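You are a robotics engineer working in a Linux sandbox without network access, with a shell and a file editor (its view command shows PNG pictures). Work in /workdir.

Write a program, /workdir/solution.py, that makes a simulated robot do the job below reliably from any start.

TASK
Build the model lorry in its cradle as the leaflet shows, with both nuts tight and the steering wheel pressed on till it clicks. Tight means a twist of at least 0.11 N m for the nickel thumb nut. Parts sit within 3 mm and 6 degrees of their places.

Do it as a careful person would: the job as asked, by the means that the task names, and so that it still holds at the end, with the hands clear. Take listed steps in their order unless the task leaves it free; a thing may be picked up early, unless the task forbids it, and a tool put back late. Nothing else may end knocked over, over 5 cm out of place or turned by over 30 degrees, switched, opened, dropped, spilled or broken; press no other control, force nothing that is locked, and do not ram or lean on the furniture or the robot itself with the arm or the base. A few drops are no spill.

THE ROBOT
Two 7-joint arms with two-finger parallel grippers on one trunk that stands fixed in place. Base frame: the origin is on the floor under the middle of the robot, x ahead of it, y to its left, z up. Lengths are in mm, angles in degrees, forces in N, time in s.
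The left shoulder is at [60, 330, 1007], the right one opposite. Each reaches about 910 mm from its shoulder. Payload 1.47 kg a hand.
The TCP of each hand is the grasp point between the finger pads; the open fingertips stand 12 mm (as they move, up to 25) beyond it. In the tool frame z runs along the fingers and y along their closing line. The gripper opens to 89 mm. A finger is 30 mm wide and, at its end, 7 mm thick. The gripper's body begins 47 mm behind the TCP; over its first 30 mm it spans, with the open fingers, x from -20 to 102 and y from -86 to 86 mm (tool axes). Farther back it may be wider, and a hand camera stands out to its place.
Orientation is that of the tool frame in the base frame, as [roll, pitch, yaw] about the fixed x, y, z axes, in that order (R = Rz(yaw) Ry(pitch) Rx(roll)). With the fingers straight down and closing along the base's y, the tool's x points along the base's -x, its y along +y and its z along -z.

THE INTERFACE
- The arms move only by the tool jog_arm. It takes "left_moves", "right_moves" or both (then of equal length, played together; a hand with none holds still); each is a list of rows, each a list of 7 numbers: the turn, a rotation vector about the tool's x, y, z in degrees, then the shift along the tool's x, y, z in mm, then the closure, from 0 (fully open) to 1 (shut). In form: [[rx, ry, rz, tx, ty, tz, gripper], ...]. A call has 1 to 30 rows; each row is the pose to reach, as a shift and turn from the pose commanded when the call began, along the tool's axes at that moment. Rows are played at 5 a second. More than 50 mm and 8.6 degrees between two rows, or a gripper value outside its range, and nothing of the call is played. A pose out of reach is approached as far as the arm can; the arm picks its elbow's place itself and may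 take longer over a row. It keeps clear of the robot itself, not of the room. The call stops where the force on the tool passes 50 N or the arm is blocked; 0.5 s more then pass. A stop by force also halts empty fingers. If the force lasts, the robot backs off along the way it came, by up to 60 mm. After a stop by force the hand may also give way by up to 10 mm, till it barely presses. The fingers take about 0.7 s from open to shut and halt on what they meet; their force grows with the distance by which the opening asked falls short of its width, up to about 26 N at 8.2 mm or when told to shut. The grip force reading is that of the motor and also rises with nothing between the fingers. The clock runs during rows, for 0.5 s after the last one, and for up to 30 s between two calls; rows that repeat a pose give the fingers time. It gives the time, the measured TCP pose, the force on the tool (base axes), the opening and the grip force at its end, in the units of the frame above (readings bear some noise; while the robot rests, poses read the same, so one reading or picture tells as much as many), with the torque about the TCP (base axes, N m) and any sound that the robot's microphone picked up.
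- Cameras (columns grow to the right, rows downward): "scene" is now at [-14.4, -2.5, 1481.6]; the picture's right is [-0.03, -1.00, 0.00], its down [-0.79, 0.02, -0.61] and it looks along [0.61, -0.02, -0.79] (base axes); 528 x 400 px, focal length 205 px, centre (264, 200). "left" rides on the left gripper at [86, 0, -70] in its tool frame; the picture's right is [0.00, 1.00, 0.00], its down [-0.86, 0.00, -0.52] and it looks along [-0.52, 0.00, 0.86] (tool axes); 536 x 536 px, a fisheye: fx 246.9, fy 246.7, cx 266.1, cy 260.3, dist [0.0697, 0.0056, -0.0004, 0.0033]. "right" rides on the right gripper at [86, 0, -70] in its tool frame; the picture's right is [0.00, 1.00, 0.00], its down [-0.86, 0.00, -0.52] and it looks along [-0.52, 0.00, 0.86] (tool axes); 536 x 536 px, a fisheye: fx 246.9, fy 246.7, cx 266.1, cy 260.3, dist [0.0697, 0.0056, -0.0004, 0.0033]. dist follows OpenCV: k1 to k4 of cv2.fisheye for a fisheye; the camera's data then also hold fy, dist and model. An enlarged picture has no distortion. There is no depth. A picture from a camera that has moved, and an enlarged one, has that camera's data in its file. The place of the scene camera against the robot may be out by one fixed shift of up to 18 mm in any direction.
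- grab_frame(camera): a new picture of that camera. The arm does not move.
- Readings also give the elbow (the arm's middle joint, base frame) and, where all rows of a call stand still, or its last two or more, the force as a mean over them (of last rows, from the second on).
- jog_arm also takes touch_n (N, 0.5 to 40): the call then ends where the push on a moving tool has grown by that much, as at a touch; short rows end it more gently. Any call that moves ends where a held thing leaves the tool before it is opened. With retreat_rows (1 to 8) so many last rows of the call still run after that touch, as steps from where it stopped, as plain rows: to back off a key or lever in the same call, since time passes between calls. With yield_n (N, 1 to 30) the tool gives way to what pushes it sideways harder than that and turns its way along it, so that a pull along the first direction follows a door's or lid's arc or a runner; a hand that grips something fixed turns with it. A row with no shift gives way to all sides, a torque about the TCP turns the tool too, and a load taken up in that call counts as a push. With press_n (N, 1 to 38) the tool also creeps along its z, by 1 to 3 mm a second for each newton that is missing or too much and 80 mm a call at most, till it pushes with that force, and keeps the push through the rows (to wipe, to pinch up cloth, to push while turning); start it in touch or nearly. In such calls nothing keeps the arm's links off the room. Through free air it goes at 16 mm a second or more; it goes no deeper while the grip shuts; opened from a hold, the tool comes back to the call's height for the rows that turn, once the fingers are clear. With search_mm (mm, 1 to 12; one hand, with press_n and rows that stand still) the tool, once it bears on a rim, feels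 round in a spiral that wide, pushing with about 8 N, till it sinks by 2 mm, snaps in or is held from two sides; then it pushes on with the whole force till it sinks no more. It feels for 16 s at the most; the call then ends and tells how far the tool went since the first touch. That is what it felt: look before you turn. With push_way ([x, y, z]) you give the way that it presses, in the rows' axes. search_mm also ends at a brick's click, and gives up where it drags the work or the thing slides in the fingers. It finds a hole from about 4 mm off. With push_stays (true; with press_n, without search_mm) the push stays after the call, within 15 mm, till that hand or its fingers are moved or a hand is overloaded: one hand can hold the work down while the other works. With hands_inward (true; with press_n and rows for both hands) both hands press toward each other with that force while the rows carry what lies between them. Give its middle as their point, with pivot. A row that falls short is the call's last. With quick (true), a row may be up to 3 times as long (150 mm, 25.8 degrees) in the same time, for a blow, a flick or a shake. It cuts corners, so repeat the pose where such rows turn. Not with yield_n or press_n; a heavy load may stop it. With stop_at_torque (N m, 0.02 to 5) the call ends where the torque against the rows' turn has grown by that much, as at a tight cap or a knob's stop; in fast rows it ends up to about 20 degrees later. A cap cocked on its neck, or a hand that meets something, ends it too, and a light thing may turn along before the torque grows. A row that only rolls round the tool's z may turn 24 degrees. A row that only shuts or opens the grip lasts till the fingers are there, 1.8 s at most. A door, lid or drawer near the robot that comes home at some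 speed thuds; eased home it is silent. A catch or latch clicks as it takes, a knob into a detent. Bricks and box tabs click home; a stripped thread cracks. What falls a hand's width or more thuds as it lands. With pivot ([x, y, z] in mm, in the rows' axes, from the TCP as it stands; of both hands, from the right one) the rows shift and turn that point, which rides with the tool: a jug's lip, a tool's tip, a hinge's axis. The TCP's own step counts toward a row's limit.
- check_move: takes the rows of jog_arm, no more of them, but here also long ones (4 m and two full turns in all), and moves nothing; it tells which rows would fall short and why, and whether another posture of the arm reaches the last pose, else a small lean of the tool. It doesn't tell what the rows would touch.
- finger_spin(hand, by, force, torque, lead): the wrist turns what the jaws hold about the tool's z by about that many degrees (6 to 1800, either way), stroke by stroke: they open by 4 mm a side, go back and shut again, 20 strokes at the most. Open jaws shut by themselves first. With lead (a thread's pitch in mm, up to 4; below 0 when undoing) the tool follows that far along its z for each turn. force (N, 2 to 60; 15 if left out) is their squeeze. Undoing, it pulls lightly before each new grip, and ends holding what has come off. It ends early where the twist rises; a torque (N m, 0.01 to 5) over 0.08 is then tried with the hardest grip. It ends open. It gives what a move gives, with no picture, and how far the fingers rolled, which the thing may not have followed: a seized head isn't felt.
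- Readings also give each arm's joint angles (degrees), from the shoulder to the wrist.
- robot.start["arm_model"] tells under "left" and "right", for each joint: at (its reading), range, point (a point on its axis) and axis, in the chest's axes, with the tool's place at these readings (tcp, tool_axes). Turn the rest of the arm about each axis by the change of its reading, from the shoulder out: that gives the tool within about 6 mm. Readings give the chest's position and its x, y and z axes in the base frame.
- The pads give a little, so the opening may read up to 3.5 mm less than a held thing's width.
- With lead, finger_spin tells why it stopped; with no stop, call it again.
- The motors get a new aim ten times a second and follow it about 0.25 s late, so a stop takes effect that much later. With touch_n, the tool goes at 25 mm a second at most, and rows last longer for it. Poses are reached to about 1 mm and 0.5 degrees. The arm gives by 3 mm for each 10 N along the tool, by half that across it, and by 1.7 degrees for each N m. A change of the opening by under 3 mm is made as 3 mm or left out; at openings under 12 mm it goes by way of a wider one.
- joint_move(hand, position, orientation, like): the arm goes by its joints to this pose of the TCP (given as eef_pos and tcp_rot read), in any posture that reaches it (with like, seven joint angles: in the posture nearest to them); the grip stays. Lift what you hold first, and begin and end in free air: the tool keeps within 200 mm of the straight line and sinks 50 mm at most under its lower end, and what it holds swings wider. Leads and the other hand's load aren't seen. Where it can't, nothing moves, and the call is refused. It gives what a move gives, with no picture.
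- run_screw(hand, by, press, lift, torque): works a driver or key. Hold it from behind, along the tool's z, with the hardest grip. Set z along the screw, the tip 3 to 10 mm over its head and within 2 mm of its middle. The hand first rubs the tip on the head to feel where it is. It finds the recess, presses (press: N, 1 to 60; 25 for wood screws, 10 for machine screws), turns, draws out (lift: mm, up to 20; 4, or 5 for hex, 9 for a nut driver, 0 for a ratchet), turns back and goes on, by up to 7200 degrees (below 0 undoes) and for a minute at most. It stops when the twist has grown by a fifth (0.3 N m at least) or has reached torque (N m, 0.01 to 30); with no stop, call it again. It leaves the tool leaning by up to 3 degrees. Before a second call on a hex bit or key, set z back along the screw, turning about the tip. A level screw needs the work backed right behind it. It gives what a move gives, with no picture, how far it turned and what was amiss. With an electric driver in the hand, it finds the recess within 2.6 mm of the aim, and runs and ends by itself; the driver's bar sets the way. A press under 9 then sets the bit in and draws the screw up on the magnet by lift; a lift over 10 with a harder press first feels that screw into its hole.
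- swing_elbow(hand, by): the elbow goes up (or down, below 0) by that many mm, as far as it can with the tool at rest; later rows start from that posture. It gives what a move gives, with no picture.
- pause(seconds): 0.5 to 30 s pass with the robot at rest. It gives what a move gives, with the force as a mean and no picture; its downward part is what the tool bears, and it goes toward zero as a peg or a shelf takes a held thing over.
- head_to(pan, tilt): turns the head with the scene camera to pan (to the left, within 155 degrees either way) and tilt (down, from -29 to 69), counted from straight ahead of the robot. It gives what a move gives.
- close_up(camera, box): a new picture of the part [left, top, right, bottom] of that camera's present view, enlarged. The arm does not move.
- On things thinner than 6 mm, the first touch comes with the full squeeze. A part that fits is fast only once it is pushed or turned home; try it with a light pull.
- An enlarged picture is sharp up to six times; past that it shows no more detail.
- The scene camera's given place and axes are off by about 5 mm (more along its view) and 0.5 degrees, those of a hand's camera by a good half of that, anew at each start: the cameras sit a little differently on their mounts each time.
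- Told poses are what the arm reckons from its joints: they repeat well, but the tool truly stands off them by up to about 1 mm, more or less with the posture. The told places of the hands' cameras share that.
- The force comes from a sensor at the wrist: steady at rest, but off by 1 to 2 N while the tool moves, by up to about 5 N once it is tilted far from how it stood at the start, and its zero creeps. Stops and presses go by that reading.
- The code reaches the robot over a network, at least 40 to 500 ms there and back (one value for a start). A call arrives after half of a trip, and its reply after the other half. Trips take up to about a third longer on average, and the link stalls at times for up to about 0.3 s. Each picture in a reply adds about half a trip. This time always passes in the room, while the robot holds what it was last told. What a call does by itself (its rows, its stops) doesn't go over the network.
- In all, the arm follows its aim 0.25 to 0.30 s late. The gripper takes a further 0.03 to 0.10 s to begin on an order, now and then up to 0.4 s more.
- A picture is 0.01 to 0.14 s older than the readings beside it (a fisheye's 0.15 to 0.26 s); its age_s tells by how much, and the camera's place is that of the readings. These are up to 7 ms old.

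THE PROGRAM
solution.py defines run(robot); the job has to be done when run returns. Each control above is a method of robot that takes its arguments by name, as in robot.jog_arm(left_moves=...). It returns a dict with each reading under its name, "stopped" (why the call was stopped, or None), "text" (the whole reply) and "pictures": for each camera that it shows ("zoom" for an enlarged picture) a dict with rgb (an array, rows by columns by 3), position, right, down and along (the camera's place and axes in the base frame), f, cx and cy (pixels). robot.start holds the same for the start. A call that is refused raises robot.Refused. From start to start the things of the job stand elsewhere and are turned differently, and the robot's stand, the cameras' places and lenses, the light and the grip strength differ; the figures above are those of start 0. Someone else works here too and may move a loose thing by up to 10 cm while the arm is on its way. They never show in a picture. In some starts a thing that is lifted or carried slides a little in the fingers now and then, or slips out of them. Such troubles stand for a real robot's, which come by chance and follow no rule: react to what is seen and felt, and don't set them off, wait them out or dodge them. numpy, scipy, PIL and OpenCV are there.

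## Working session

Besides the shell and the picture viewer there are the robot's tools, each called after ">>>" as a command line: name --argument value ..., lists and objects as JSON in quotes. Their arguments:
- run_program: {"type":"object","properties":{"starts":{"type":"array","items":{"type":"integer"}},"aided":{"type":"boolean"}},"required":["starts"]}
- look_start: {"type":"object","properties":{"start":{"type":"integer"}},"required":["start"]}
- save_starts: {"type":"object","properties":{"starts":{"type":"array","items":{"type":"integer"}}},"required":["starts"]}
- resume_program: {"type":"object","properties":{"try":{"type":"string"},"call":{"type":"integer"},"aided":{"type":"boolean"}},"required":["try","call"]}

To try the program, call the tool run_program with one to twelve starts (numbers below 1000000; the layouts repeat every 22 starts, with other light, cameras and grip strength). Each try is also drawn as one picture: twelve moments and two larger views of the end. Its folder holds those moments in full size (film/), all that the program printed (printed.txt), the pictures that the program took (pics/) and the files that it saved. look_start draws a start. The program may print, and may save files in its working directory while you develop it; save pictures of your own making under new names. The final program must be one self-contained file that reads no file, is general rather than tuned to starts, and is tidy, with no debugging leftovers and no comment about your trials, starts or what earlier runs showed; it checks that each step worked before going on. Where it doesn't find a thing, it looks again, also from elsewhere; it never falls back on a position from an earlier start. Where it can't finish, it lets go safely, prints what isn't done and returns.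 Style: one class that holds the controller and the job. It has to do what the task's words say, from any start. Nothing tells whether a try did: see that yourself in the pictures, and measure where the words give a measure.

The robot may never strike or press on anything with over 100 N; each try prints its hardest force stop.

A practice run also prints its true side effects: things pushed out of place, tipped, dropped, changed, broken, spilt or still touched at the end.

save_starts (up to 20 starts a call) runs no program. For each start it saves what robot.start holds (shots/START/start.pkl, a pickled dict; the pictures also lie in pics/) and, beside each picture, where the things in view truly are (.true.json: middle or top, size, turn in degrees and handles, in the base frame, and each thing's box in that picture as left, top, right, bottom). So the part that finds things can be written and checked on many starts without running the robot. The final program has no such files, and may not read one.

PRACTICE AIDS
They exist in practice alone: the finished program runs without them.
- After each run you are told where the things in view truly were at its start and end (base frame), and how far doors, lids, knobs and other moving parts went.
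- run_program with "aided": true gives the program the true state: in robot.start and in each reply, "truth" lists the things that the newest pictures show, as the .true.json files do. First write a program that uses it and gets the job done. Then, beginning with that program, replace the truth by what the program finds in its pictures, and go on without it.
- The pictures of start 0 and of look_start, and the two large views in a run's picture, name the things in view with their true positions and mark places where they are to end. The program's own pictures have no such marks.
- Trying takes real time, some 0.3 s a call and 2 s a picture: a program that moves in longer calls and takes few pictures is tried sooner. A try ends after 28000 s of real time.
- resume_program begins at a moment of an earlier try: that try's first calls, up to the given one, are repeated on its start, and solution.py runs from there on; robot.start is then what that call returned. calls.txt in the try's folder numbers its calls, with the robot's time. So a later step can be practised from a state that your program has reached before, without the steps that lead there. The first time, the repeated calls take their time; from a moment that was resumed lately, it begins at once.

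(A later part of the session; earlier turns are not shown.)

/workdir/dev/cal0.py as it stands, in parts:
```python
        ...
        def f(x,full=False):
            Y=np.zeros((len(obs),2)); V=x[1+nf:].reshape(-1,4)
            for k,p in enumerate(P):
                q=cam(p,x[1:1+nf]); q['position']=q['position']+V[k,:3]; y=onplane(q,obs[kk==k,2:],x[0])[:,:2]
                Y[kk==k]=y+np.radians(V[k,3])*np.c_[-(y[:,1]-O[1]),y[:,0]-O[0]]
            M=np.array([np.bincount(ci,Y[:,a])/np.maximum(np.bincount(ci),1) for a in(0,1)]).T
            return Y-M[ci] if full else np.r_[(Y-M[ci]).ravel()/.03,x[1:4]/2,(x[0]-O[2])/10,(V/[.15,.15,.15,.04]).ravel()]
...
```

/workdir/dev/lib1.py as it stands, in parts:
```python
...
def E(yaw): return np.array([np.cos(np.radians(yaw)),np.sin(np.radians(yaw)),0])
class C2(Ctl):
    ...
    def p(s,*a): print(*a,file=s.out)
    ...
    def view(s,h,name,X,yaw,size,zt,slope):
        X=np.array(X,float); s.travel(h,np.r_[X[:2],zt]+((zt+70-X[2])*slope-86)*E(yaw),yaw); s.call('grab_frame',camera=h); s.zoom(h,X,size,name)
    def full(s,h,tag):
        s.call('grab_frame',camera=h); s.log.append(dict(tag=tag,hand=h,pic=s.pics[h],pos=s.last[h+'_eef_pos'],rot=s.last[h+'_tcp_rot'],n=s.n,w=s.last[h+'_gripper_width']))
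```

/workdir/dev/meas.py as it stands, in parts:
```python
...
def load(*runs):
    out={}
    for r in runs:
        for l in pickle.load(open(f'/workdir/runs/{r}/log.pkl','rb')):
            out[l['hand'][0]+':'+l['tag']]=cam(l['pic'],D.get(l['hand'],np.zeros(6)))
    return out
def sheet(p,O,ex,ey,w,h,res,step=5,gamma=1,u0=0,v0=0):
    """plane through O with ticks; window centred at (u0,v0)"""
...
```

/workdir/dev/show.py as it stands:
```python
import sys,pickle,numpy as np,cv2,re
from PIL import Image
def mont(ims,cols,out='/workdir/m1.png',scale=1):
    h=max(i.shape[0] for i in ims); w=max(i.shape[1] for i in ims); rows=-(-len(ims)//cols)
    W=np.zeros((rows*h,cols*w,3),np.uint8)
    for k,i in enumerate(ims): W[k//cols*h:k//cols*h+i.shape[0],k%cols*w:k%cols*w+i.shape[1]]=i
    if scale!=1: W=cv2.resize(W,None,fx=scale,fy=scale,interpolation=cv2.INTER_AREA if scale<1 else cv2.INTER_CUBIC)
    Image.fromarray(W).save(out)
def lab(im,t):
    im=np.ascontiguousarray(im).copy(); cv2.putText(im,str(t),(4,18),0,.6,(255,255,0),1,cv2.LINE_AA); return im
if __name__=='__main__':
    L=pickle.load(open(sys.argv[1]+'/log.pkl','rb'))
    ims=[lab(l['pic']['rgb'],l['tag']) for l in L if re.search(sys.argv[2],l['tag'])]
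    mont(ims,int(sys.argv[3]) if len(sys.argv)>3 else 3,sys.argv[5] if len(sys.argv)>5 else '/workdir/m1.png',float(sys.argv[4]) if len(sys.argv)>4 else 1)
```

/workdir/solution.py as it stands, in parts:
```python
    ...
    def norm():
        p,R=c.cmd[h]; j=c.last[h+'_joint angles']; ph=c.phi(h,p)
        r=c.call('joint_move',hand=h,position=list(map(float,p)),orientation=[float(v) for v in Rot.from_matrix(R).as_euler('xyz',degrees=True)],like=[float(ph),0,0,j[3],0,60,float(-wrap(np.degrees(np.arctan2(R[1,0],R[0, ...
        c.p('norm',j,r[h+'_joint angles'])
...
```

View /workdir/m1.png

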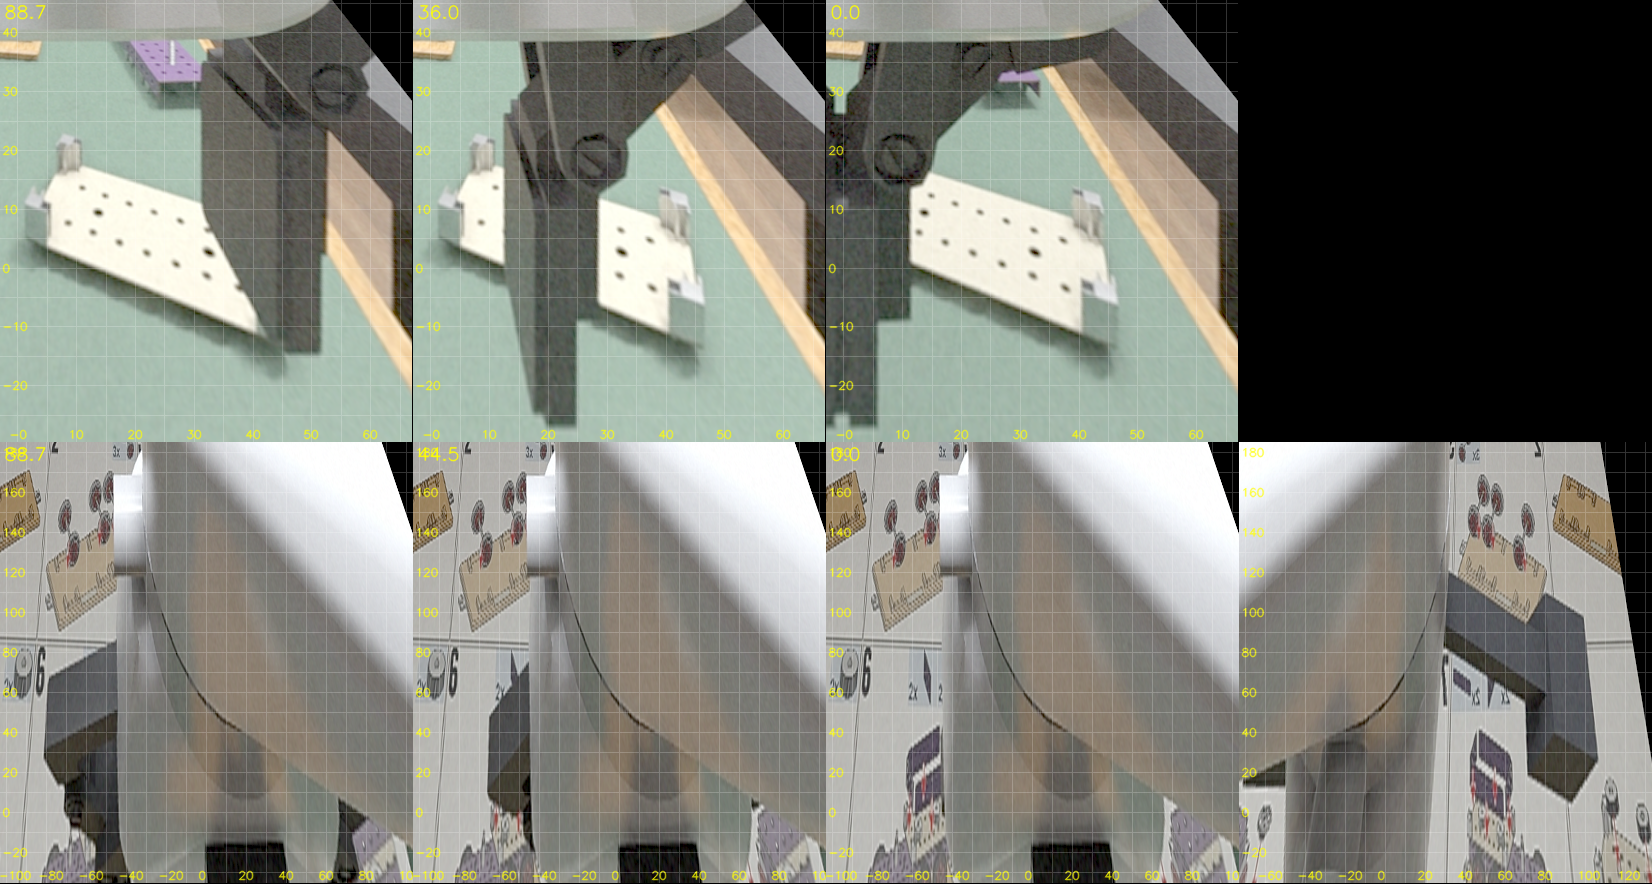

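```bash
cd /workdir
cat > /tmp/a.py <<'EOF'
import sys; sys.path.insert(0,'/workdir/dev')
from meas import *
L=load('005_start8','006_start8','007_start8')
ex=E(89); ey=np.cross(Z,ex); O=np.array([478,45,740.])
ims=[sheet(L['l:cradle-70_top0'],O+8.8*Z,ex,ey,130,110,.2,u0=-70),sheet(L['l:cradle70_top0'],O+8.8*Z,ex,ey,130,110,.2,u0=60)]
ex=E(-91); ey=np.cross(Z,ex); O=np.array([536,-189,738.])
ims+=[sheet(L['r:racktop'],O+32*Z,ey,-ex,162,112,.25,u0=0),sheet(L['r:rack-1'],O+18*ey*-1,ex,Z,130,80,.2,v0=20,gamma=.7)]
mont(ims,2,'m2.png')
def S(k,O,yaw,ax,off,w,h,res,v0,g=.6,st=2):
    ex=E(yaw); ey=np.cross(Z,ex); O=np.array([*O,740.]); p=L[k]
    n,t=(ex,ey) if ax=='x' else (ey,ex); s=np.sign((p['position']-O)@n)
    return lab(sheet(p,O+s*off*n,t,Z,w,h,res,st,gamma=g,v0=v0),k)
ims=[S('l:roofside-108',(479,290),162,'y',26,56,42,.14,12),S('l:roofside-18',(479,290),162,'x',22,56,42,.14,12),S('l:steerside-100',(312,177),-100,'x',0,24,18,.06,6,.4,1),S('l:wheelside-29',(326,271),-119,'y',37,56,42,.14,19,.4),
S('l:wheelside-119',(326,271),-119,'x',0,80,60,.2,19,.5,5),S('l:radside4',(373,144),4,'x',5,56,42,.14,18),S('l:bonside16',(469,209),16,'x',19,56,42,.14,18),S('l:bonside-74',(469,209),16,'y',16,56,42,.14,18),
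S('l:seatside-87',(602,109),-87,'x',6,44,33,.11,14),S('l:seatside-177',(602,109),-87,'y',16,44,33,.11,14),S('l:cabside-109',(620,-10),71,'x',20,88,66,.22,29,.6,5),S('l:cabside-199',(620,-10),71,'y',24,88,66,.22,29,.6,5)]
mont(ims,4)
EOF
python3 /tmp/a.py
```

```text
(no output)
```

View /workdir/m1.png

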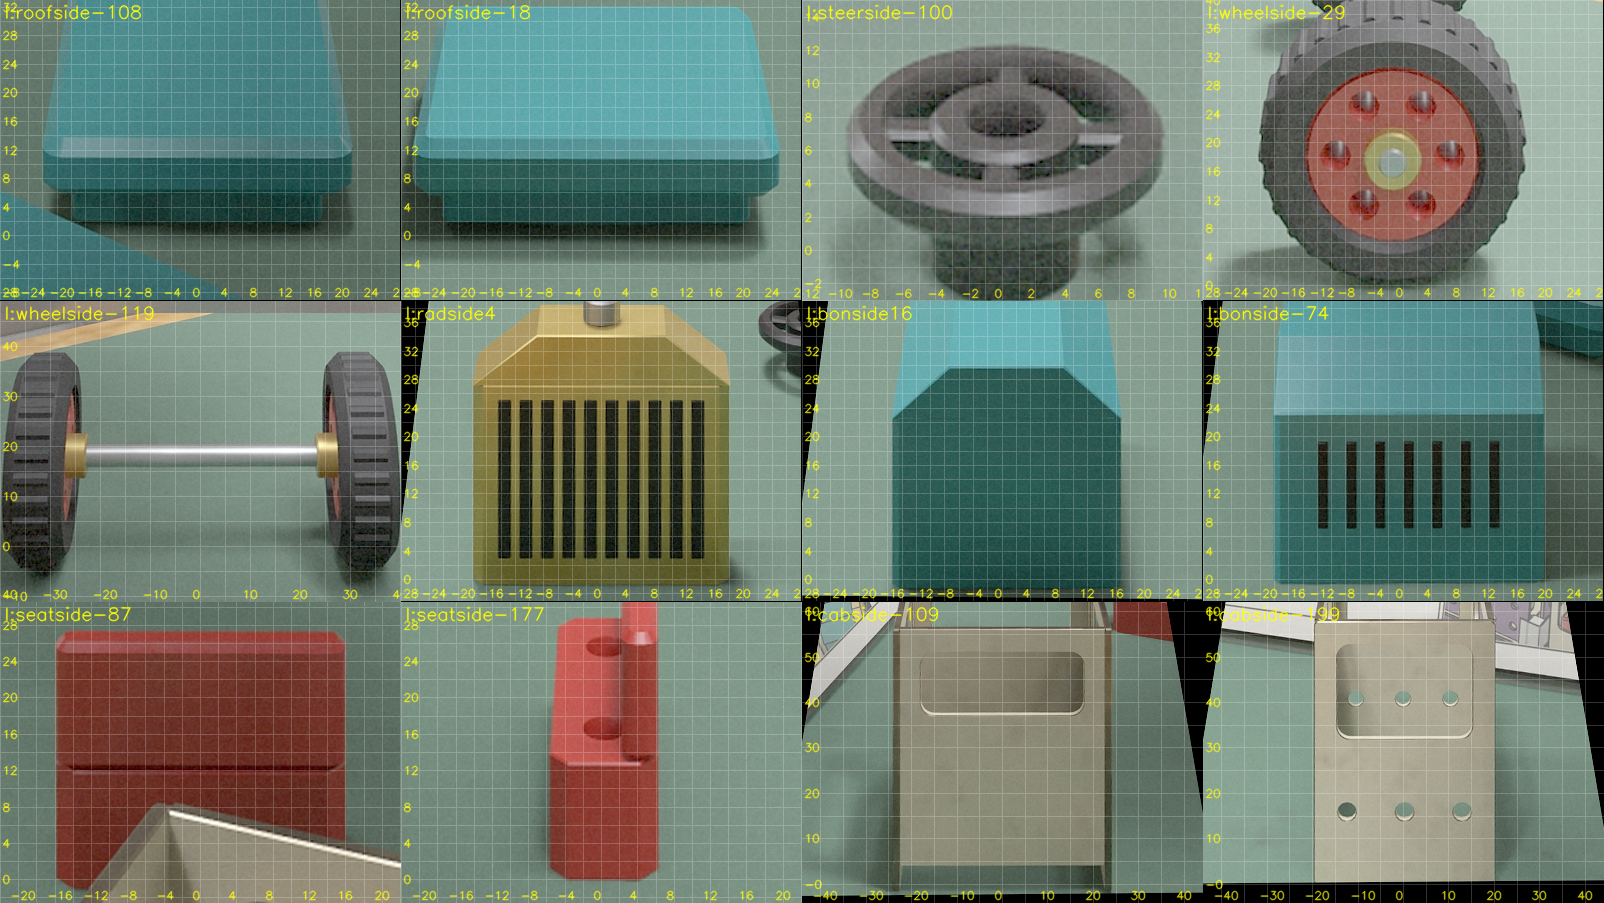

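View /workdir/m2.png

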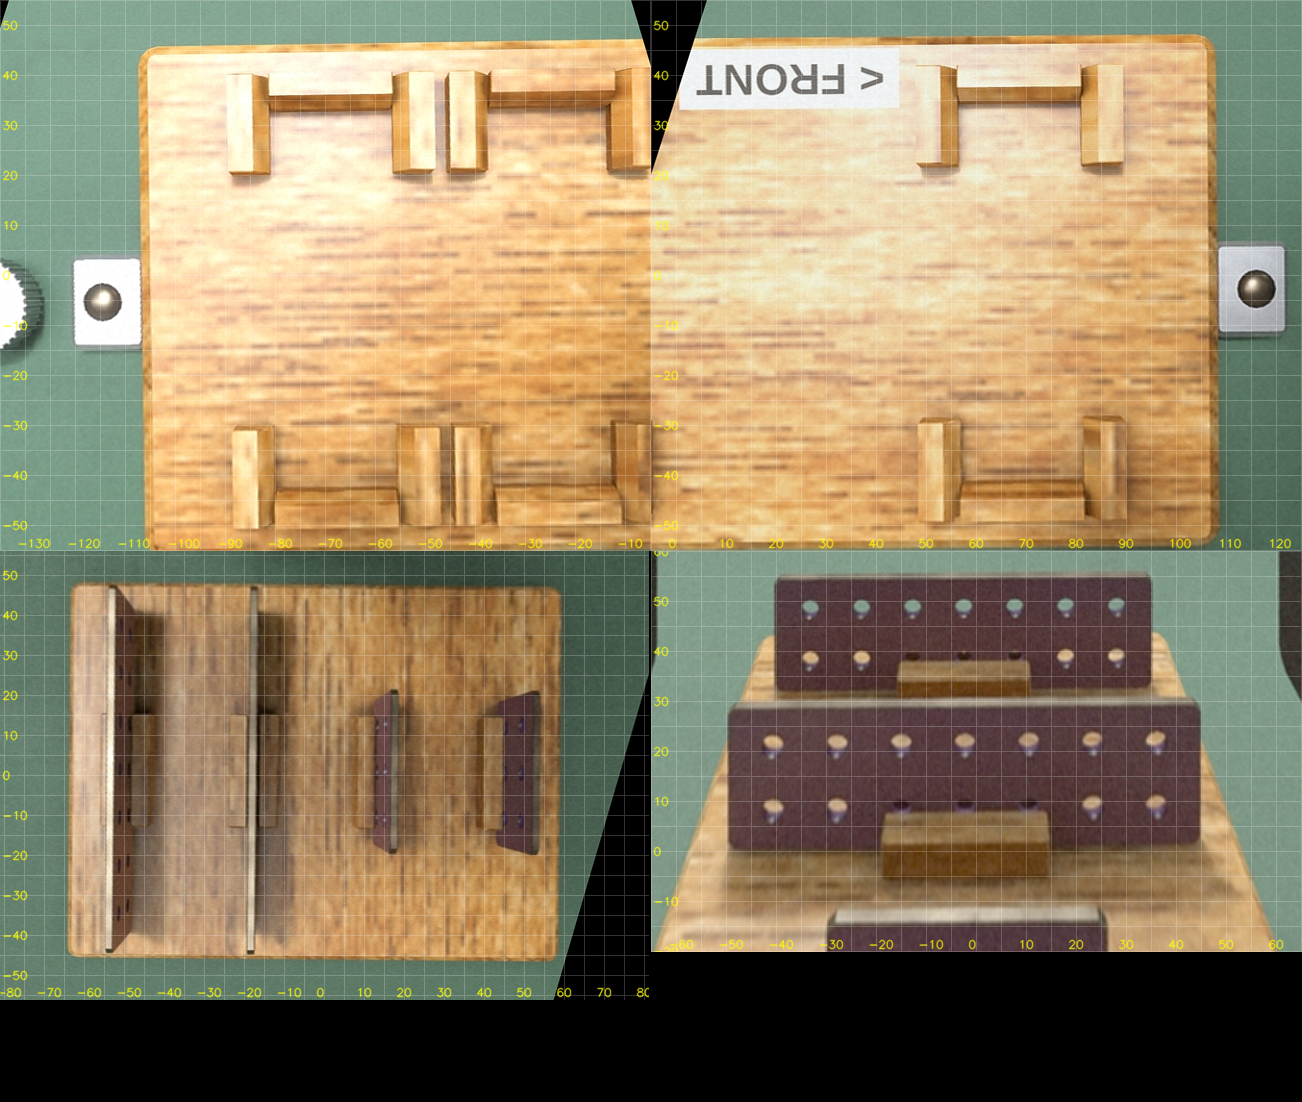

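```bash
cd /workdir; cat > dev/geo.py <<'EOF'
import itertools
from types import SimpleNamespace

import cv2
import numpy as np
from scipy.spatial import ConvexHull
from scipy.spatial.transform import Rotation

UP = np.array([0.0, 0.0, 1.0])


# ---------------------------------------------------------------- poses and cameras

def wrap(angle, period=360.0):
    return (angle + period / 2) % period - period / 2


def pose(position=(0, 0, 0), turn=(0, 0, 0)):
    """A 4x4 pose from a position and a rotation vector in degrees."""
    T = np.eye(4)
    T[:3, :3] = Rotation.from_rotvec(turn, degrees=True).as_matrix()
    T[:3, 3] = position
    return T


def flat(x=0.0, y=0.0, z=0.0, yaw=0.0):
    return pose((x, y, z), (0, 0, yaw))


def inverse(T):
    return np.linalg.inv(T)


def moved(T, points):
    return np.asarray(points, float) @ T[:3, :3].T + T[:3, 3]


def yaw_of(T):
    return np.degrees(np.arctan2(T[1, 0], T[0, 0]))


def turn_of(T):
    return Rotation.from_matrix(T[:3, :3]).as_rotvec(degrees=True)


def nudged(T, step):
    """T shifted by step[:3] and turned about its own origin by step[3:], in its parent's axes."""
    out = pose(turn=step[3:6]) @ T
    out[:3, 3] = T[:3, 3] + step[:3]
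    return out


def project(view, points):
    """Pixels of points in a view (a picture with the 4x4 pose of its camera)."""
    x, y, z = moved(inverse(view.pose), points).T
    if view.dist is None:
        scale = 1 / np.maximum(z, 1e-3)
    else:
        radius = np.hypot(x, y) + 1e-9
        angle = np.arctan2(radius, z)
        scale = angle * np.polyval([*view.dist[::-1], 1], angle ** 2) / radius
    return np.stack([view.cx + view.fx * scale * x, view.cy + view.fy * scale * y], -1)


def on_level(view, pixels, z):
    """Where the rays through pixels of an undistorted view meet the level z."""
    u, v = np.atleast_2d(pixels).T
    rays = np.stack([(u - view.cx) / view.fx, (v - view.cy) / view.fy, np.ones_like(u)], -1) @ view.pose[:3, :3].T
    return view.pose[:3, 3] + rays * ((z - view.pose[2, 3]) / rays[:, 2])[:, None]


def seen_from(view, frame):
    """The same view with its camera given in another frame."""
    return SimpleNamespace(**{**vars(view), "pose": inverse(frame) @ view.pose})


# ---------------------------------------------------------------- shapes

def box(x0, x1, y0, y1, z0, z1):
    return np.array(list(itertools.product((x0, x1), (y0, y1), (z0, z1))), float)


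def circle(x, y, z, radius, sides=24):
    angle = np.arange(sides) * 2 * np.pi / sides
    return np.stack([x + radius * np.cos(angle), y + radius * np.sin(angle), np.full(sides, float(z))], -1)


def oblong(x0, x1, y0, y1, z, corner=0.0):
    """A level rectangle, its corners cut off by the given length."""
    if not corner:
        return np.array([(x0, y0, z), (x1, y0, z), (x1, y1, z), (x0, y1, z)], float)
    c = corner
    outline = [(x0 + c, y0), (x1 - c, y0), (x1, y0 + c), (x1, y1 - c), (x1 - c, y1), (x0 + c, y1), (x0, y1 - c), (x0, y0 + c)]
    return np.array([(x, y, z) for x, y in outline], float)


def turned(x, y, *rings):
    """A round, upright solid through rings of (height, radius)."""
    return np.vstack([circle(x, y, z, radius) for z, radius in rings])


def axes(points, order):
    """Points that were drawn in the axes `order` (for instance 'xzy'), put into x, y, z."""
    return points[:, [order.index(name) for name in "xyz"]]


def mirrored(solids, *names):
    for name in names:
        solids = solids + [s * [-1 if axis == name else 1 for axis in "xyz"] for s in solids]
    return solids


def planes_of(solid):
    equations = ConvexHull(solid).equations
    return equations[np.unique(equations.round(4), axis=0, return_index=True)[1]]


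def make_shape(solids, marks=(), holes=(), spacing=1.0):
    """Sample the edges of convex solids, and of marks and holes given as (outline, face normal)."""
    lines, first = [], 0
    for solid in solids:
        hull = ConvexHull(solid)
        for face, neighbours in enumerate(hull.neighbors):
            for corner, other in enumerate(neighbours):
                a, b = hull.equations[face, :3], hull.equations[other, :3]
                if other > face and a @ b < 0.9999:
                    lines.append((*(np.delete(hull.simplices[face], corner) + first), a, b, 0.6 * (a @ b < 0.9)))
        first += len(solid)
    for number, (outline, normal) in enumerate([*marks, *holes]):
        for i in range(len(outline)):
            j = (i + 1) % len(outline)
            inward = outline.mean(0) - (outline[i] + outline[j]) / 2
            if number < len(marks):
                lines.append((first + i, first + j, normal, normal, 1.0))
            else:
                lines.append((first + i, first + j, normal, inward / np.linalg.norm(inward), 0.3))
        first += len(outline)
    corners = np.vstack([*solids, *(outline for outline, _ in [*marks, *holes])])
    i, j, side_a, side_b, crease = (np.array(column) for column in zip(*lines))
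    length = np.linalg.norm(corners[j] - corners[i], axis=1)
    count = np.ceil(length / spacing).astype(int)
    line = np.repeat(np.arange(len(lines)), count)
    share = np.concatenate([(np.arange(n) + 0.5) / n for n in count])[:, None]
    points = corners[i[line]] * (1 - share) + corners[j[line]] * share
    planes = [planes_of(solid) for solid in solids]
    keep = np.ones(len(points), bool)
    for near, far in ((side_a, side_b), (side_b, side_a)):
        across = near[line] - far[line] * (near[line] * far[line]).sum(1, keepdims=True)
        beyond = points + 0.2 * across / (np.linalg.norm(across, axis=1, keepdims=True) + 1e-9) - 0.05 * far[line]
        for faces in planes:
            keep &= ~((beyond @ faces[:, :3].T + faces[:, 3] < 0).all(1) & (i[line] < sum(map(len, solids))))
    line = line[keep]
    return SimpleNamespace(
        solids=solids, planes=planes, corners=np.vstack(solids), points=points[keep],
        along=(corners[j] - corners[i])[line] / length[line, None], side_a=side_a[line], side_b=side_b[line],
        crease=crease[line], span=(length / count / spacing)[line],
        DEV=(corners, i[line], j[line], share[keep]))


def hidden(points, eye, screens):
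    """Which points are hidden from the eye by the screens, given as (shape, pose)."""
    out = np.zeros(len(points), bool)
    for shape, T in screens:
        local, origin = moved(inverse(T), points), moved(inverse(T), eye)
        rays = origin - local
        rays /= np.linalg.norm(rays, axis=1, keepdims=True)
        for solid, faces in zip(shape.solids, shape.planes):
            middle = solid.mean(0)
            near = np.flatnonzero(~out & (np.linalg.norm(np.cross(middle - local, rays), axis=1)
                                          < np.linalg.norm(solid - middle, axis=1).max()))
            height = local[near] @ faces[:, :3].T + faces[:, 3] + 0.05
            slope = rays[near] @ faces[:, :3].T
            reach = -height / np.where(np.abs(slope) < 1e-9, 1e-9, slope)
            enter = np.where(slope <= -1e-9, reach, 0).max(1, initial=0.3)
            out[near] = enter < np.where(slope > -1e-9, reach, 1e9).min(1, initial=1e9)
    return out


# ---------------------------------------------------------------- fitting shapes to pictures

def visible_edges(shape, T, view, screens=(), most=900):
    """The edge samples of a shape that a view shows: points, pixels, normals (pixels per mm), weights."""
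    eye = view.pose[:3, 3]
    towards = moved(inverse(T), eye) - shape.points
    front_a, front_b = (shape.side_a * towards).sum(1) > 0, (shape.side_b * towards).sum(1) > 0
    weight = np.where(front_a != front_b, 1.0, front_a * shape.crease) * shape.span
    index = np.flatnonzero(weight > 0)
    points = moved(T, shape.points[index])
    pixels = project(view, points)
    inside = ((pixels > 3) & (pixels < np.array(view.rgb.shape[1::-1]) - 4)).all(1)
    index, points, pixels = index[inside], points[inside], pixels[inside]
    keep = np.flatnonzero(~hidden(points, eye, [(shape, T), *screens]))
    keep = keep[np.linspace(0, len(keep) - 1, min(len(keep), most)).astype(int)]
    index, points, pixels = index[keep], points[keep], pixels[keep]
    across = np.cross(shape.along[index] @ T[:3, :3].T, points - eye)
    length = np.linalg.norm(across, axis=1) + 1e-9
    across /= length[:, None]
    tangent = project(view, points + 0.01 * shape.along[index] @ T[:3, :3].T) - pixels
    tangent /= np.linalg.norm(tangent, axis=1, keepdims=True) + 1e-12
    normal = tangent[:, ::-1] * [1, -1]
    normal *= ((project(view, points + 0.01 * across) - pixels) * normal).sum(1, keepdims=True) * 100
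    weight = weight[index] * length / np.linalg.norm(points - eye, axis=1)
    return SimpleNamespace(points=points, pixels=pixels, across=across, normal=normal, weight=weight, index=index)


def edge_strength(view, edges, offsets):
    """Colour contrast (0 to 1) across each edge sample at the given offsets in mm."""
    if not len(edges.points):
        return np.zeros((0, len(offsets)), np.float32)
    pitch = (offsets[1] - offsets[0]) * np.median(np.linalg.norm(edges.normal, axis=1))
    blur = max(0.8, 0.7 * pitch)
    image = cv2.GaussianBlur(view.rgb.astype(np.float32), (0, 0), blur)
    unit = edges.normal / (np.linalg.norm(edges.normal, axis=1, keepdims=True) + 1e-9)
    spots = edges.pixels[:, None] + offsets[:, None] * edges.normal[:, None]

    def sample(shift):
        maps = [(spots + (shift * unit + side * unit[:, ::-1] * [1, -1])[:, None]).astype(np.float32)
                for side in (-2 * blur, 0, 2 * blur)]
        return sum(cv2.remap(image, m, None, cv2.INTER_LINEAR, borderMode=cv2.BORDER_REPLICATE) for m in maps) / 3

    ahead, behind = sample(blur), sample(-blur)
    step, level = ahead - behind, (ahead + behind) / 2 + 12
    brightness = level.mean(2, keepdims=True)
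    shade = step.mean(2, keepdims=True) / brightness
    tint = (step - shade * level) / brightness
    contrast = shade[..., 0] ** 2 + 3 * (tint ** 2).sum(2)
    return np.sqrt(contrast)


def edge_rows(shape, T, views, screens, offsets, most=900):
    """Contrast profiles of all visible samples, their weights and how they move with the pose."""
    found = [visible_edges(shape, T, view, screens, most) for view in views]
    contrast = np.vstack([edge_strength(view, edges, offsets) for view, edges in zip(views, found)])
    across = np.vstack([edges.across for edges in found])
    lever = np.vstack([edges.points for edges in found]) - T[:3, 3]
    slopes = np.hstack([across, np.radians(np.cross(lever, across))])
    return contrast, np.concatenate([edges.weight for edges in found]), slopes, found


def saturated(contrast):
    return contrast ** 2 / (contrast ** 2 + 0.1 ** 2)


def search(shape, T, views, reach, screens=(), pitch=0.5):
    """The best pose on a grid round T; reach gives the half range of each of the six freedoms."""
    radius = np.linalg.norm(shape.corners - shape.corners.mean(0), axis=1).max()
    unit = np.repeat([1.0, np.radians(radius)], 3)
    counts = np.round(np.asarray(reach) * unit / pitch).astype(int)
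    grid = np.array(list(itertools.product(*(range(-n, n + 1) for n in counts)))) * pitch / unit
    half = int(np.linalg.norm(counts[:3]) + counts[3:].sum()) + 3
    contrast, weight, slopes, _ = edge_rows(shape, T, views, screens, np.arange(-half, half + 1) * pitch, 400)
    if len(weight) < 8:
        return T, 0.0
    gain = saturated(contrast)
    gain = (gain - 0.7 * cv2.blur(gain, (7, 1))) * weight[:, None] / weight.sum()
    rows = (np.arange(len(weight)) * gain.shape[1])[:, None]
    scores = np.concatenate([
        gain.ravel()[rows + np.clip(np.rint(slopes @ part.T / pitch).astype(int) + half, 0, 2 * half)].sum(0)
        for part in np.array_split(grid, len(grid) // 2000 + 1)])
    return nudged(T, grid[scores.argmax()]), scores.max()


def peaks_of(contrast, offsets):
    """Sub-sample places of the profiles' maxima and their worth (0 where there is no maximum)."""
    left, middle, right = contrast[:, :-2], contrast[:, 1:-1], contrast[:, 2:]
    top = (middle > left) & (middle >= right)
    shift = np.where(top, (left - right) / np.minimum(2 * (left - 2 * middle + right), -1e-9), 0)
    return offsets[1:-1] + shift * (offsets[1] - offsets[0]), top * saturated(middle)


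def nearest_peaks(places, worth, expected, width):
    merit = worth * np.exp(-0.5 * ((places - expected[:, None]) / width) ** 2)
    best = merit.argmax(1)
    rows = np.arange(len(best))
    return places[rows, best], merit[rows, best]


def refine(shape, T, views, freedom, screens=(), grain=0.12):
    """Settle T on the picture's edges; freedom is how far each of the six may be off. Gives pose and score."""
    freedom, offsets = np.asarray(freedom, float), np.arange(-16, 17) * grain
    total, score = np.zeros(6), 0.0
    for widths in ((6, 5, 4, 3), (3, 2.5, 2, 2, 2)):
        contrast, weight, slopes, _ = edge_rows(shape, T, views, screens, offsets)
        if len(weight) < 8:
            return T, 0.0
        places, worth = peaks_of(contrast, offsets)
        step = np.zeros(6)
        for width in np.repeat(widths, 2):
            target, merit = nearest_peaks(places, worth, slopes @ step, width * grain)
            trust = weight * merit / (6 * grain) ** 2
            stiff = 1 / (freedom + 1e-6) ** 2
            step = np.linalg.solve(slopes.T * trust @ slopes + np.diag(stiff), slopes.T @ (trust * target) - stiff * total)
        T, total, score = nudged(T, step), total + step, np.average(merit, weights=weight)
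    return T, score
EOF
cat > dev/mdl.py <<'EOF'
from geo import *
X_, Y_ = np.array([1.0,0,0]), np.array([0,1.0,0])
def cradle(L=108.4,W=51,H=10,ch=1.5,a0=68.5,a1=-26,a2=-69,ci=12.3,ct=14.5,co=19,cb=20.5,y0=25,y1=44,h=5,lx0=.5,lx1=44.5,ly0=36.7,ly1=49,bx=122,by=8.8,bz=3,ri=38,rt=41,ro=48,rh=5):
    solids=[np.vstack([oblong(-L,L,-W,W,0,2.5),oblong(-L,L,-W,W,H-ch,2.5),oblong(ch-L,L-ch,ch-W,W-ch,H,1.6)])]
    solids+=mirrored([box(L,bx,-by,by,0,bz)],'x')
    chock=np.vstack([oblong(ci,cb,y0,y1,H),oblong(ct,co,y0,y1,H+h)])
    for a in (a0,a1,a2): solids+=[s+[a,0,0] for s in mirrored([chock],'x','y')]
    return dict(solids=solids,marks=[(oblong(lx0,lx1,ly0,ly1,H),UP)],spacing=1.5)
def wheel(R=18.8,yi=27.3,yo=36.7,rs=16,ts=2,hub=23.2,hr=4,ar=2,rr=12.3):
    parts=[turned(0,0,(yi,rs),(yi+ts,R),(yo-ts,R),(yo,rs)),turned(0,0,(hub,hr),(yi,hr))]
    solids=mirrored([axes(p,'xzy') for p in parts],'y')+[axes(turned(0,0,(-hub,ar),(hub,ar)),'xzy')]
    return dict(solids=[s+[0,0,19] for s in solids])
def pin(x,y,z,h,r=1.9,tip=1.0,c=2.5): return turned(x,y,(z,r),(z+h-c,r),(z+h,tip))
def chassis(L=101,W=22,H=22.6,fl=9,s0=-21.3,s1=-73.7,sh=19.5,cx=38,chh=22,px=19,py=9,b0=60,b1=80,rx=95,ry=10,ph=9.3,hr=2.05,x0=0,cr=3.5,pr=1.9,sr=2.5,top=31.4,fz=15.5):
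    solids=[box(-L,L,-W,W,fl,H),turned(cx,0,(H,cr),(H+chh,cr)),pin(cx,0,H+chh,top-chh,2)]
    solids+=[pin(x,0,H,sh,sr,1.5,1.5) for x in(s0,s1)]+[pin(x,0,H,ph,pr) for x in(b0,b1)]+mirrored([pin(px,py,H,ph,pr),pin(rx,ry,H,ph,pr)],'y')
    holes=[(circle(x0+12.7*i,12.7*j,H,hr,12),UP) for i in range(-7,8) for j in(-1,0,1) if j or i not in(-6,-2,3,5,6)]
    holes+=[(axes(circle(x0+12.7*i,fz,W*j,hr,12),'xzy'),Y_*j) for i in range(-7,8) for j in(-1,1)]
    return dict(solids=solids,holes=holes)
def bed(L=55,W=28.6,z0=8.5,H=10,T=26,pw=7,gl=4.4,gt=.6,gw=5.8,sx=26.2,sr=2.9,hr=2.05,e=.2):
    Lp,Wp=L+e,W+e
    post=[box(Lp-pw,Lp,Wp-pw,Wp,H,T)]
    for o in (0,gw-gt):
        post+=[box(Lp-pw-gl,Lp-pw,Wp-o-gt,Wp-o,H,T),box(Lp-o-gt,Lp-o,Wp-pw-gl,Wp-pw,H,T)]
    holes=[(circle(12.7*i,12.7*j,H,hr,12),UP) for i in range(-3,4) for j in(-1,1)]+[(circle(x,0,H,sr,12),UP) for x in(-sx,sx)]
    return dict(solids=[box(-L,L,-W,W,z0,H)]+mirrored(post,'x','y'),holes=holes)
def nut(R=9.8,H=10,hr=2.6): return dict(solids=[turned(0,0,(0,R),(H,R))],holes=[(circle(0,0,H,hr,16),UP)],spacing=.5)
def board(L,n,t=.9,H=28,hr=2.05,z0=7.65,z1=20.35):
    holes=[(axes(circle(12.7*i,z,t*j,hr,12),'xzy'),Y_*j) for i in range(-n,n+1) for z in(z0,z1) for j in(-1,1)]
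    return dict(solids=[axes(np.vstack([oblong(-L,L,0,H,y,1) for y in(-t,t)]),'xzy')],holes=holes,spacing=.7)
def rack(L=52,W=70,H=4,t=.9,T=32,sl=47,el=21,bl=16,bo=5,bh=12,y0=0,sp=36):
    solids=[box(-L,L,-W,W,0,H)]
    for k,l in enumerate((sl,sl,el,el)):
        y=y0+(k-1.5)*sp; solids+=[box(-l,l,y-t,y+t,H,T),box(-bl,bl,y-bo,y+bo,H,bh)]
    return dict(solids=solids)
def seat(D=6,W=16,h=12.5,c=2,bi=-2.2,H=27,e=1,hy=9,hx=0,hr=2.2):
    return dict(solids=[np.vstack([oblong(-D,D,-W,W,z,c) for z in(0,h)]),np.vstack([oblong(-D,bi,-W,W,h,e),oblong(-D,bi,-W,W,H-e,e),oblong(e-D,bi-e,e-W,W-e,H)])],holes=[(circle(hx,y,h,hr,16),UP) for y in(-hy,hy)],spacing=.6)
def gabled(L,W,h,w,H,c): return [np.vstack([oblong(-L,L,-W,W,z,c) for z in(0,h)]),np.vstack([oblong(-L,L,-W,W,h),oblong(-L,L,-w,w,H)])]
def bonnet(L=19,W=16,h=24,w=8,H=31,c=.8,z0=8,z1=20,sw=.65):
    return dict(solids=gabled(L,W,h,w,H,c),marks=[(axes(oblong(4*i-sw,4*i+sw,z0,z1,W*j),'xzy'),Y_*j) for i in range(-3,4) for j in(-1,1)],spacing=.8)
def radiator(L=5,W=18,h=28,w=9,H=35,c=1.2,z0=3.5,z1=25.5,sw=.9,cr=2.6,ct=39,p=3):
    return dict(solids=gabled(L,W,h,w,H,c)+[turned(0,0,(H,cr),(ct,cr))],marks=[(axes(oblong(p*(i-4.5)-sw,p*(i-4.5)+sw,z0,z1,L*j),'yzx'),X_*j) for i in range(10) for j in(-1,1)],spacing=.8)
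def steer(R=9.5,z0=6,z1=8,H=9,rt=8.7,ri=7,hr=2.1,hub=4.3):
    return dict(solids=[turned(0,0,(z0,R),(z1,R),(H,rt)),turned(0,0,(0,hub),(z0,hub))],holes=[(circle(0,0,H,ri),UP),(circle(0,0,H,hr,16),UP)],spacing=.5)
def cab(L=20,W=24,H=58,t=1.2,f=6,sw=15,s0=33,s1=53,ew=18,e0=39,e1=53,hz=16,hr=2.05):
    side=[box(-L,L,W-t,W,0,s0),box(-L,L,W-t,W,s1,H)]+mirrored([box(sw,L,W-t,W,s0,s1)],'x')
    end=[box(L-t,L,t-W,W-t,f,e0),box(L-t,L,t-W,W-t,e1,H)]+mirrored([box(L-t,L,ew,W-t,e0,e1)],'y')
    return dict(solids=mirrored(side,'y')+mirrored(end,'x'),holes=[(axes(circle(12.7*i,hz,W*j,hr,12),'xzy'),Y_*j) for i in(-1,0,1) for j in(-1,1)])
def roof(L=21.7,W=25.7,z0=7,z1=12,H=14,c=1.8,e=1.7,l=18.3,w=22.3):
    return dict(solids=[np.vstack([oblong(-L,L,-W,W,z0,c),oblong(-L,L,-W,W,z1,c),oblong(e-L,L-e,e-W,W-e,H,.8)]),box(-l,l,-w,w,2,z0)],spacing=.8)
EOF
cat > dev/dims.py <<'EOF'
import sys,re,inspect,time; sys.path.insert(0,'/workdir/dev')
import meas
from show import mont,lab
from geo import *
import mdl
def V(p):
    T=np.eye(4); T[:3,:3]=np.array([p['right'],p['down'],p['along']]).T; T[:3,3]=p['position']
    u,_,vt=np.linalg.svd(T[:3,:3]); T[:3,:3]=u@vt
    return SimpleNamespace(rgb=p['rgb'],pose=T,fx=p['f'],fy=p.get('fy',p['f']),cx=p['cx']-.5*HALF,cy=p['cy']-.5*HALF,dist=p.get('dist'))
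HALF=0
def draw(sh,T,v,screens=(),col=(255,0,255),im=None,k=1):
    im=cv2.resize(v.rgb,None,fx=k,fy=k,interpolation=cv2.INTER_CUBIC) if im is None else im
    for u in visible_edges(sh,T,v,screens,3000).pixels: cv2.circle(im,tuple(np.round(((u+.5)*k-.5)*8).astype(int)),5,col,-1,cv2.LINE_AA,3)
    return im
def corners(d): return np.vstack([*d['solids'],*(o for o,_ in [*d.get('marks',[]),*d.get('holes',[])])])
def fitdims(fn,T,views,free=None,fixed=(),tab=.01,**kw):
    P={k:p.default for k,p in inspect.signature(fn).parameters.items() if p.default is not inspect._empty}; P.update(kw); P0=dict(P)
    names=[k for k in P if k not in fixed and k not in kw] if free is None else free
    sh=make_shape(**fn(**P)); T,s=search(sh,T,views,(2,2,0,0,0,2),pitch=.4); n=len(views); off=np.zeros((n,3)); 
    for it,g in enumerate((.2,.15,.12,.1,.1)):
        d=fn(**P); sh=make_shape(**d); C,i,j,t=sh.DEV; dP=[]
        for k in names:
            dc=(corners(fn(**{**P,k:P[k]+.01}))-C)/.01; dP.append((dc[i]*(1-t)+dc[j]*t)@T[:3,:3].T)
        offs=np.arange(-16,17)*g; vs=[SimpleNamespace(**{**vars(v),'pose':pose(-o)@v.pose}) for v,o in zip(views,off)]
        c,w,J,F=edge_rows(sh,T,vs,(),offs); pl,wo=peaks_of(c,offs)
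        idx=np.concatenate([f.index for f in F]); vi=np.concatenate([np.full(len(f.index),k) for k,f in enumerate(F)])
        A=np.hstack([J,np.array([(x[idx]*J[:,:3]).sum(1) for x in dP]).reshape(-1,len(J)).T]+[J[:,:3]*(vi==k)[:,None] for k in range(n)])
        sig=np.r_[3,3,1,tab,tab,2,np.full(len(names),.7),np.full(3*n,.25)]; cur=np.r_[np.zeros(6),[P[k]-P0[k] for k in names],off.ravel()]; x=np.zeros(len(sig))
        for wd in (4,4,3,3,2.5,2.5,2,2):
            tg,m=nearest_peaks(pl,wo,A@x,wd*g); tr=w*m/.5**2; H=A.T*tr@A+np.diag(1/sig**2); x=np.linalg.solve(H,A.T@(tr*tg)-cur/sig**2)
        T=nudged(T,x[:6]); off+=x[6+len(names):].reshape(-1,3)
        for k,dx in zip(names,x[6:]): P[k]+=dx
    print(fn.__name__,n,'score %.2f'%np.average(m,weights=w),T[:3,3].round(2),'yaw %.2f'%yaw_of(T),'offsd',off.std(0).round(2),' '.join('%s=%.2f'%(k,P[k]) for k in names))
    sh=make_shape(**fn(**P)); return [draw(sh,T,v) for v in vs]
if __name__=='__main__':
    L={}
    for r in('005_start8','006_start8','007_start8'):
        for k,p in meas.load(r).items():
            if k[0]=='r' and r!='007_start8': continue
            v=V(p); v.pose[2,3]+= .8 if k[0]=='l' else 3.6; L[r[2]+k]=v
    def G(pat): return [v for k,v in L.items() if re.search(pat,k)]
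    out=[]
    for fn,T,pat,kw in [(mdl.cradle,flat(481.3,44.5,740,89.7),'l:cradle|6l:cal.*0.6',dict(fixed=['H','ri','rt','ro','rh'])),(mdl.wheel,flat(326,271,740,-119),'[57]l:wheel',dict(fixed=['rr'])),(mdl.chassis,flat(330.3,-20.5,740,78.1),'[56]l:chas',dict(fixed=['x0','top'])),
      (mdl.bed,flat(354,-246,740,16),'7r:(bed|post)',dict(fixed=['T'])),(mdl.nut,flat(482,-95,740,0),'7r:nut|5l:cradle-70',dict(fixed=['H'])),(mdl.rack,flat(536,-189,740,-91),'7r:rack',dict(fixed=['T','y0'])),(mdl.seat,flat(602,109,740,93),'6l:seat',dict(fixed=['H'])),
      (mdl.bonnet,flat(469,209,740,16),'5l:teal bon|7l:bon',dict(fixed=['H'])),(mdl.radiator,flat(373,144,740,4),'5l:brass|7l:rad',dict(fixed=['H'])),(mdl.steer,flat(312,177,740,0),'l:steer',dict(fixed=['H'])),(mdl.cab,flat(620,-10,740,71),'l:cab',dict(fixed=['H'])),(mdl.roof,flat(479,290,740,162),'roof',dict(fixed=['H']))]:
        ims=fitdims(fn,T,G(pat),**kw); out.append(ims[min(1,len(ims)-1)])
    mont(out,4,scale=.8)
EOF
time python3 dev/dims.py
```

```text
cradle 19 score 0.60 [482.15  45.26 739.7 ] yaw 89.86 offsd [0.17 0.19 0.22] L=108.20 W=52.13 ch=2.46 a0=68.04 a1=-26.06 a2=-69.03 ci=10.85 ct=15.11 co=20.11 cb=19.75 y0=25.02 y1=44.02 h=5.84 lx0=-0.17 lx1=44.12 ly0=36.92 ly1=49.21 bx=123.00 by=8.94 bz=3.88
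wheel 8 score 0.54 [326.88 272.09 739.38] yaw -119.02 offsd [0.09 0.15 0.13] R=18.91 yi=27.45 yo=37.20 rs=15.51 ts=0.93 hub=23.18 hr=4.03 ar=1.97
chassis 27 score 0.84 [330.3  -20.53 739.81] yaw 78.23 offsd [0.21 0.2  0.22] L=100.86 W=21.86 H=22.87 fl=8.91 s0=-22.00 s1=-74.01 sh=19.06 cx=38.03 chh=21.72 px=19.03 py=9.03 b0=60.03 b1=80.02 rx=95.03 ry=10.03 ph=9.02 hr=2.02 cr=3.48 pr=2.01 sr=2.49 fz=15.32
bed 11 score 0.57 [ 354.42 -245.87  739.85] yaw 15.64 offsd [0.27 0.29 0.16] L=54.97 W=28.97 z0=8.44 H=10.01 pw=7.29 gl=4.59 gt=-0.09 gw=5.22 sx=25.97 sr=2.69 hr=1.92 e=0.02
nut 5 score 0.60 [481.98 -95.04 739.72] yaw -0.90 offsd [0.19 0.2  0.11] R=9.69 hr=2.73
rack 5 score 0.60 [ 536.35 -187.5   739.75] yaw -91.57 offsd [0.31 0.47 0.31] L=54.30 W=71.75 H=4.00 t=0.91 sl=46.55 el=20.64 bl=16.10 bo=4.62 bh=11.72 sp=35.94
seat 5 score 0.82 [602.07 108.65 739.83] yaw 92.39 offsd [0.17 0.17 0.18] D=6.01 W=15.95 h=12.68 c=1.97 bi=-1.95 e=0.94 hy=9.05 hx=-0.06 hr=2.34
bonnet 8 score 0.85 [469.62 209.68 739.84] yaw 16.25 offsd [0.15 0.05 0.11] L=18.98 W=16.06 h=23.65 w=8.02 c=0.14 z0=7.75 z1=19.88 sw=0.63
radiator 8 score 0.89 [373.37 143.76 739.82] yaw 4.01 offsd [0.15 0.22 0.18] L=5.06 W=17.96 h=27.84 w=9.03 c=0.08 z0=3.84 z1=25.87 sw=0.83 cr=2.62 ct=38.23 p=3.00
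steer 7 score 0.85 [312.06 176.95 739.72] yaw -1.97 offsd [0.13 0.12 0.08] R=9.53 z0=6.73 z1=8.11 rt=8.76 ri=7.43 hr=2.47 hub=4.23
cab 7 score 0.72 [620.78 -10.07 739.77] yaw 70.84 offsd [0.42 0.17 0.44] L=19.90 W=23.99 t=1.34 f=5.96 sw=15.03 s0=32.23 s1=53.13 ew=17.94 e0=39.01 e1=53.00 hz=16.31 hr=2.03
roof 8 score 0.76 [479.19 290.52 739.59] yaw 162.28 offsd [0.17 0.13 0.21] L=22.04 W=26.05 z0=7.75 z1=12.15 c=2.13 e=1.80 l=18.98 w=22.97
real	0m12.363s
user	0m18.771s
sys	0m0.898s
```

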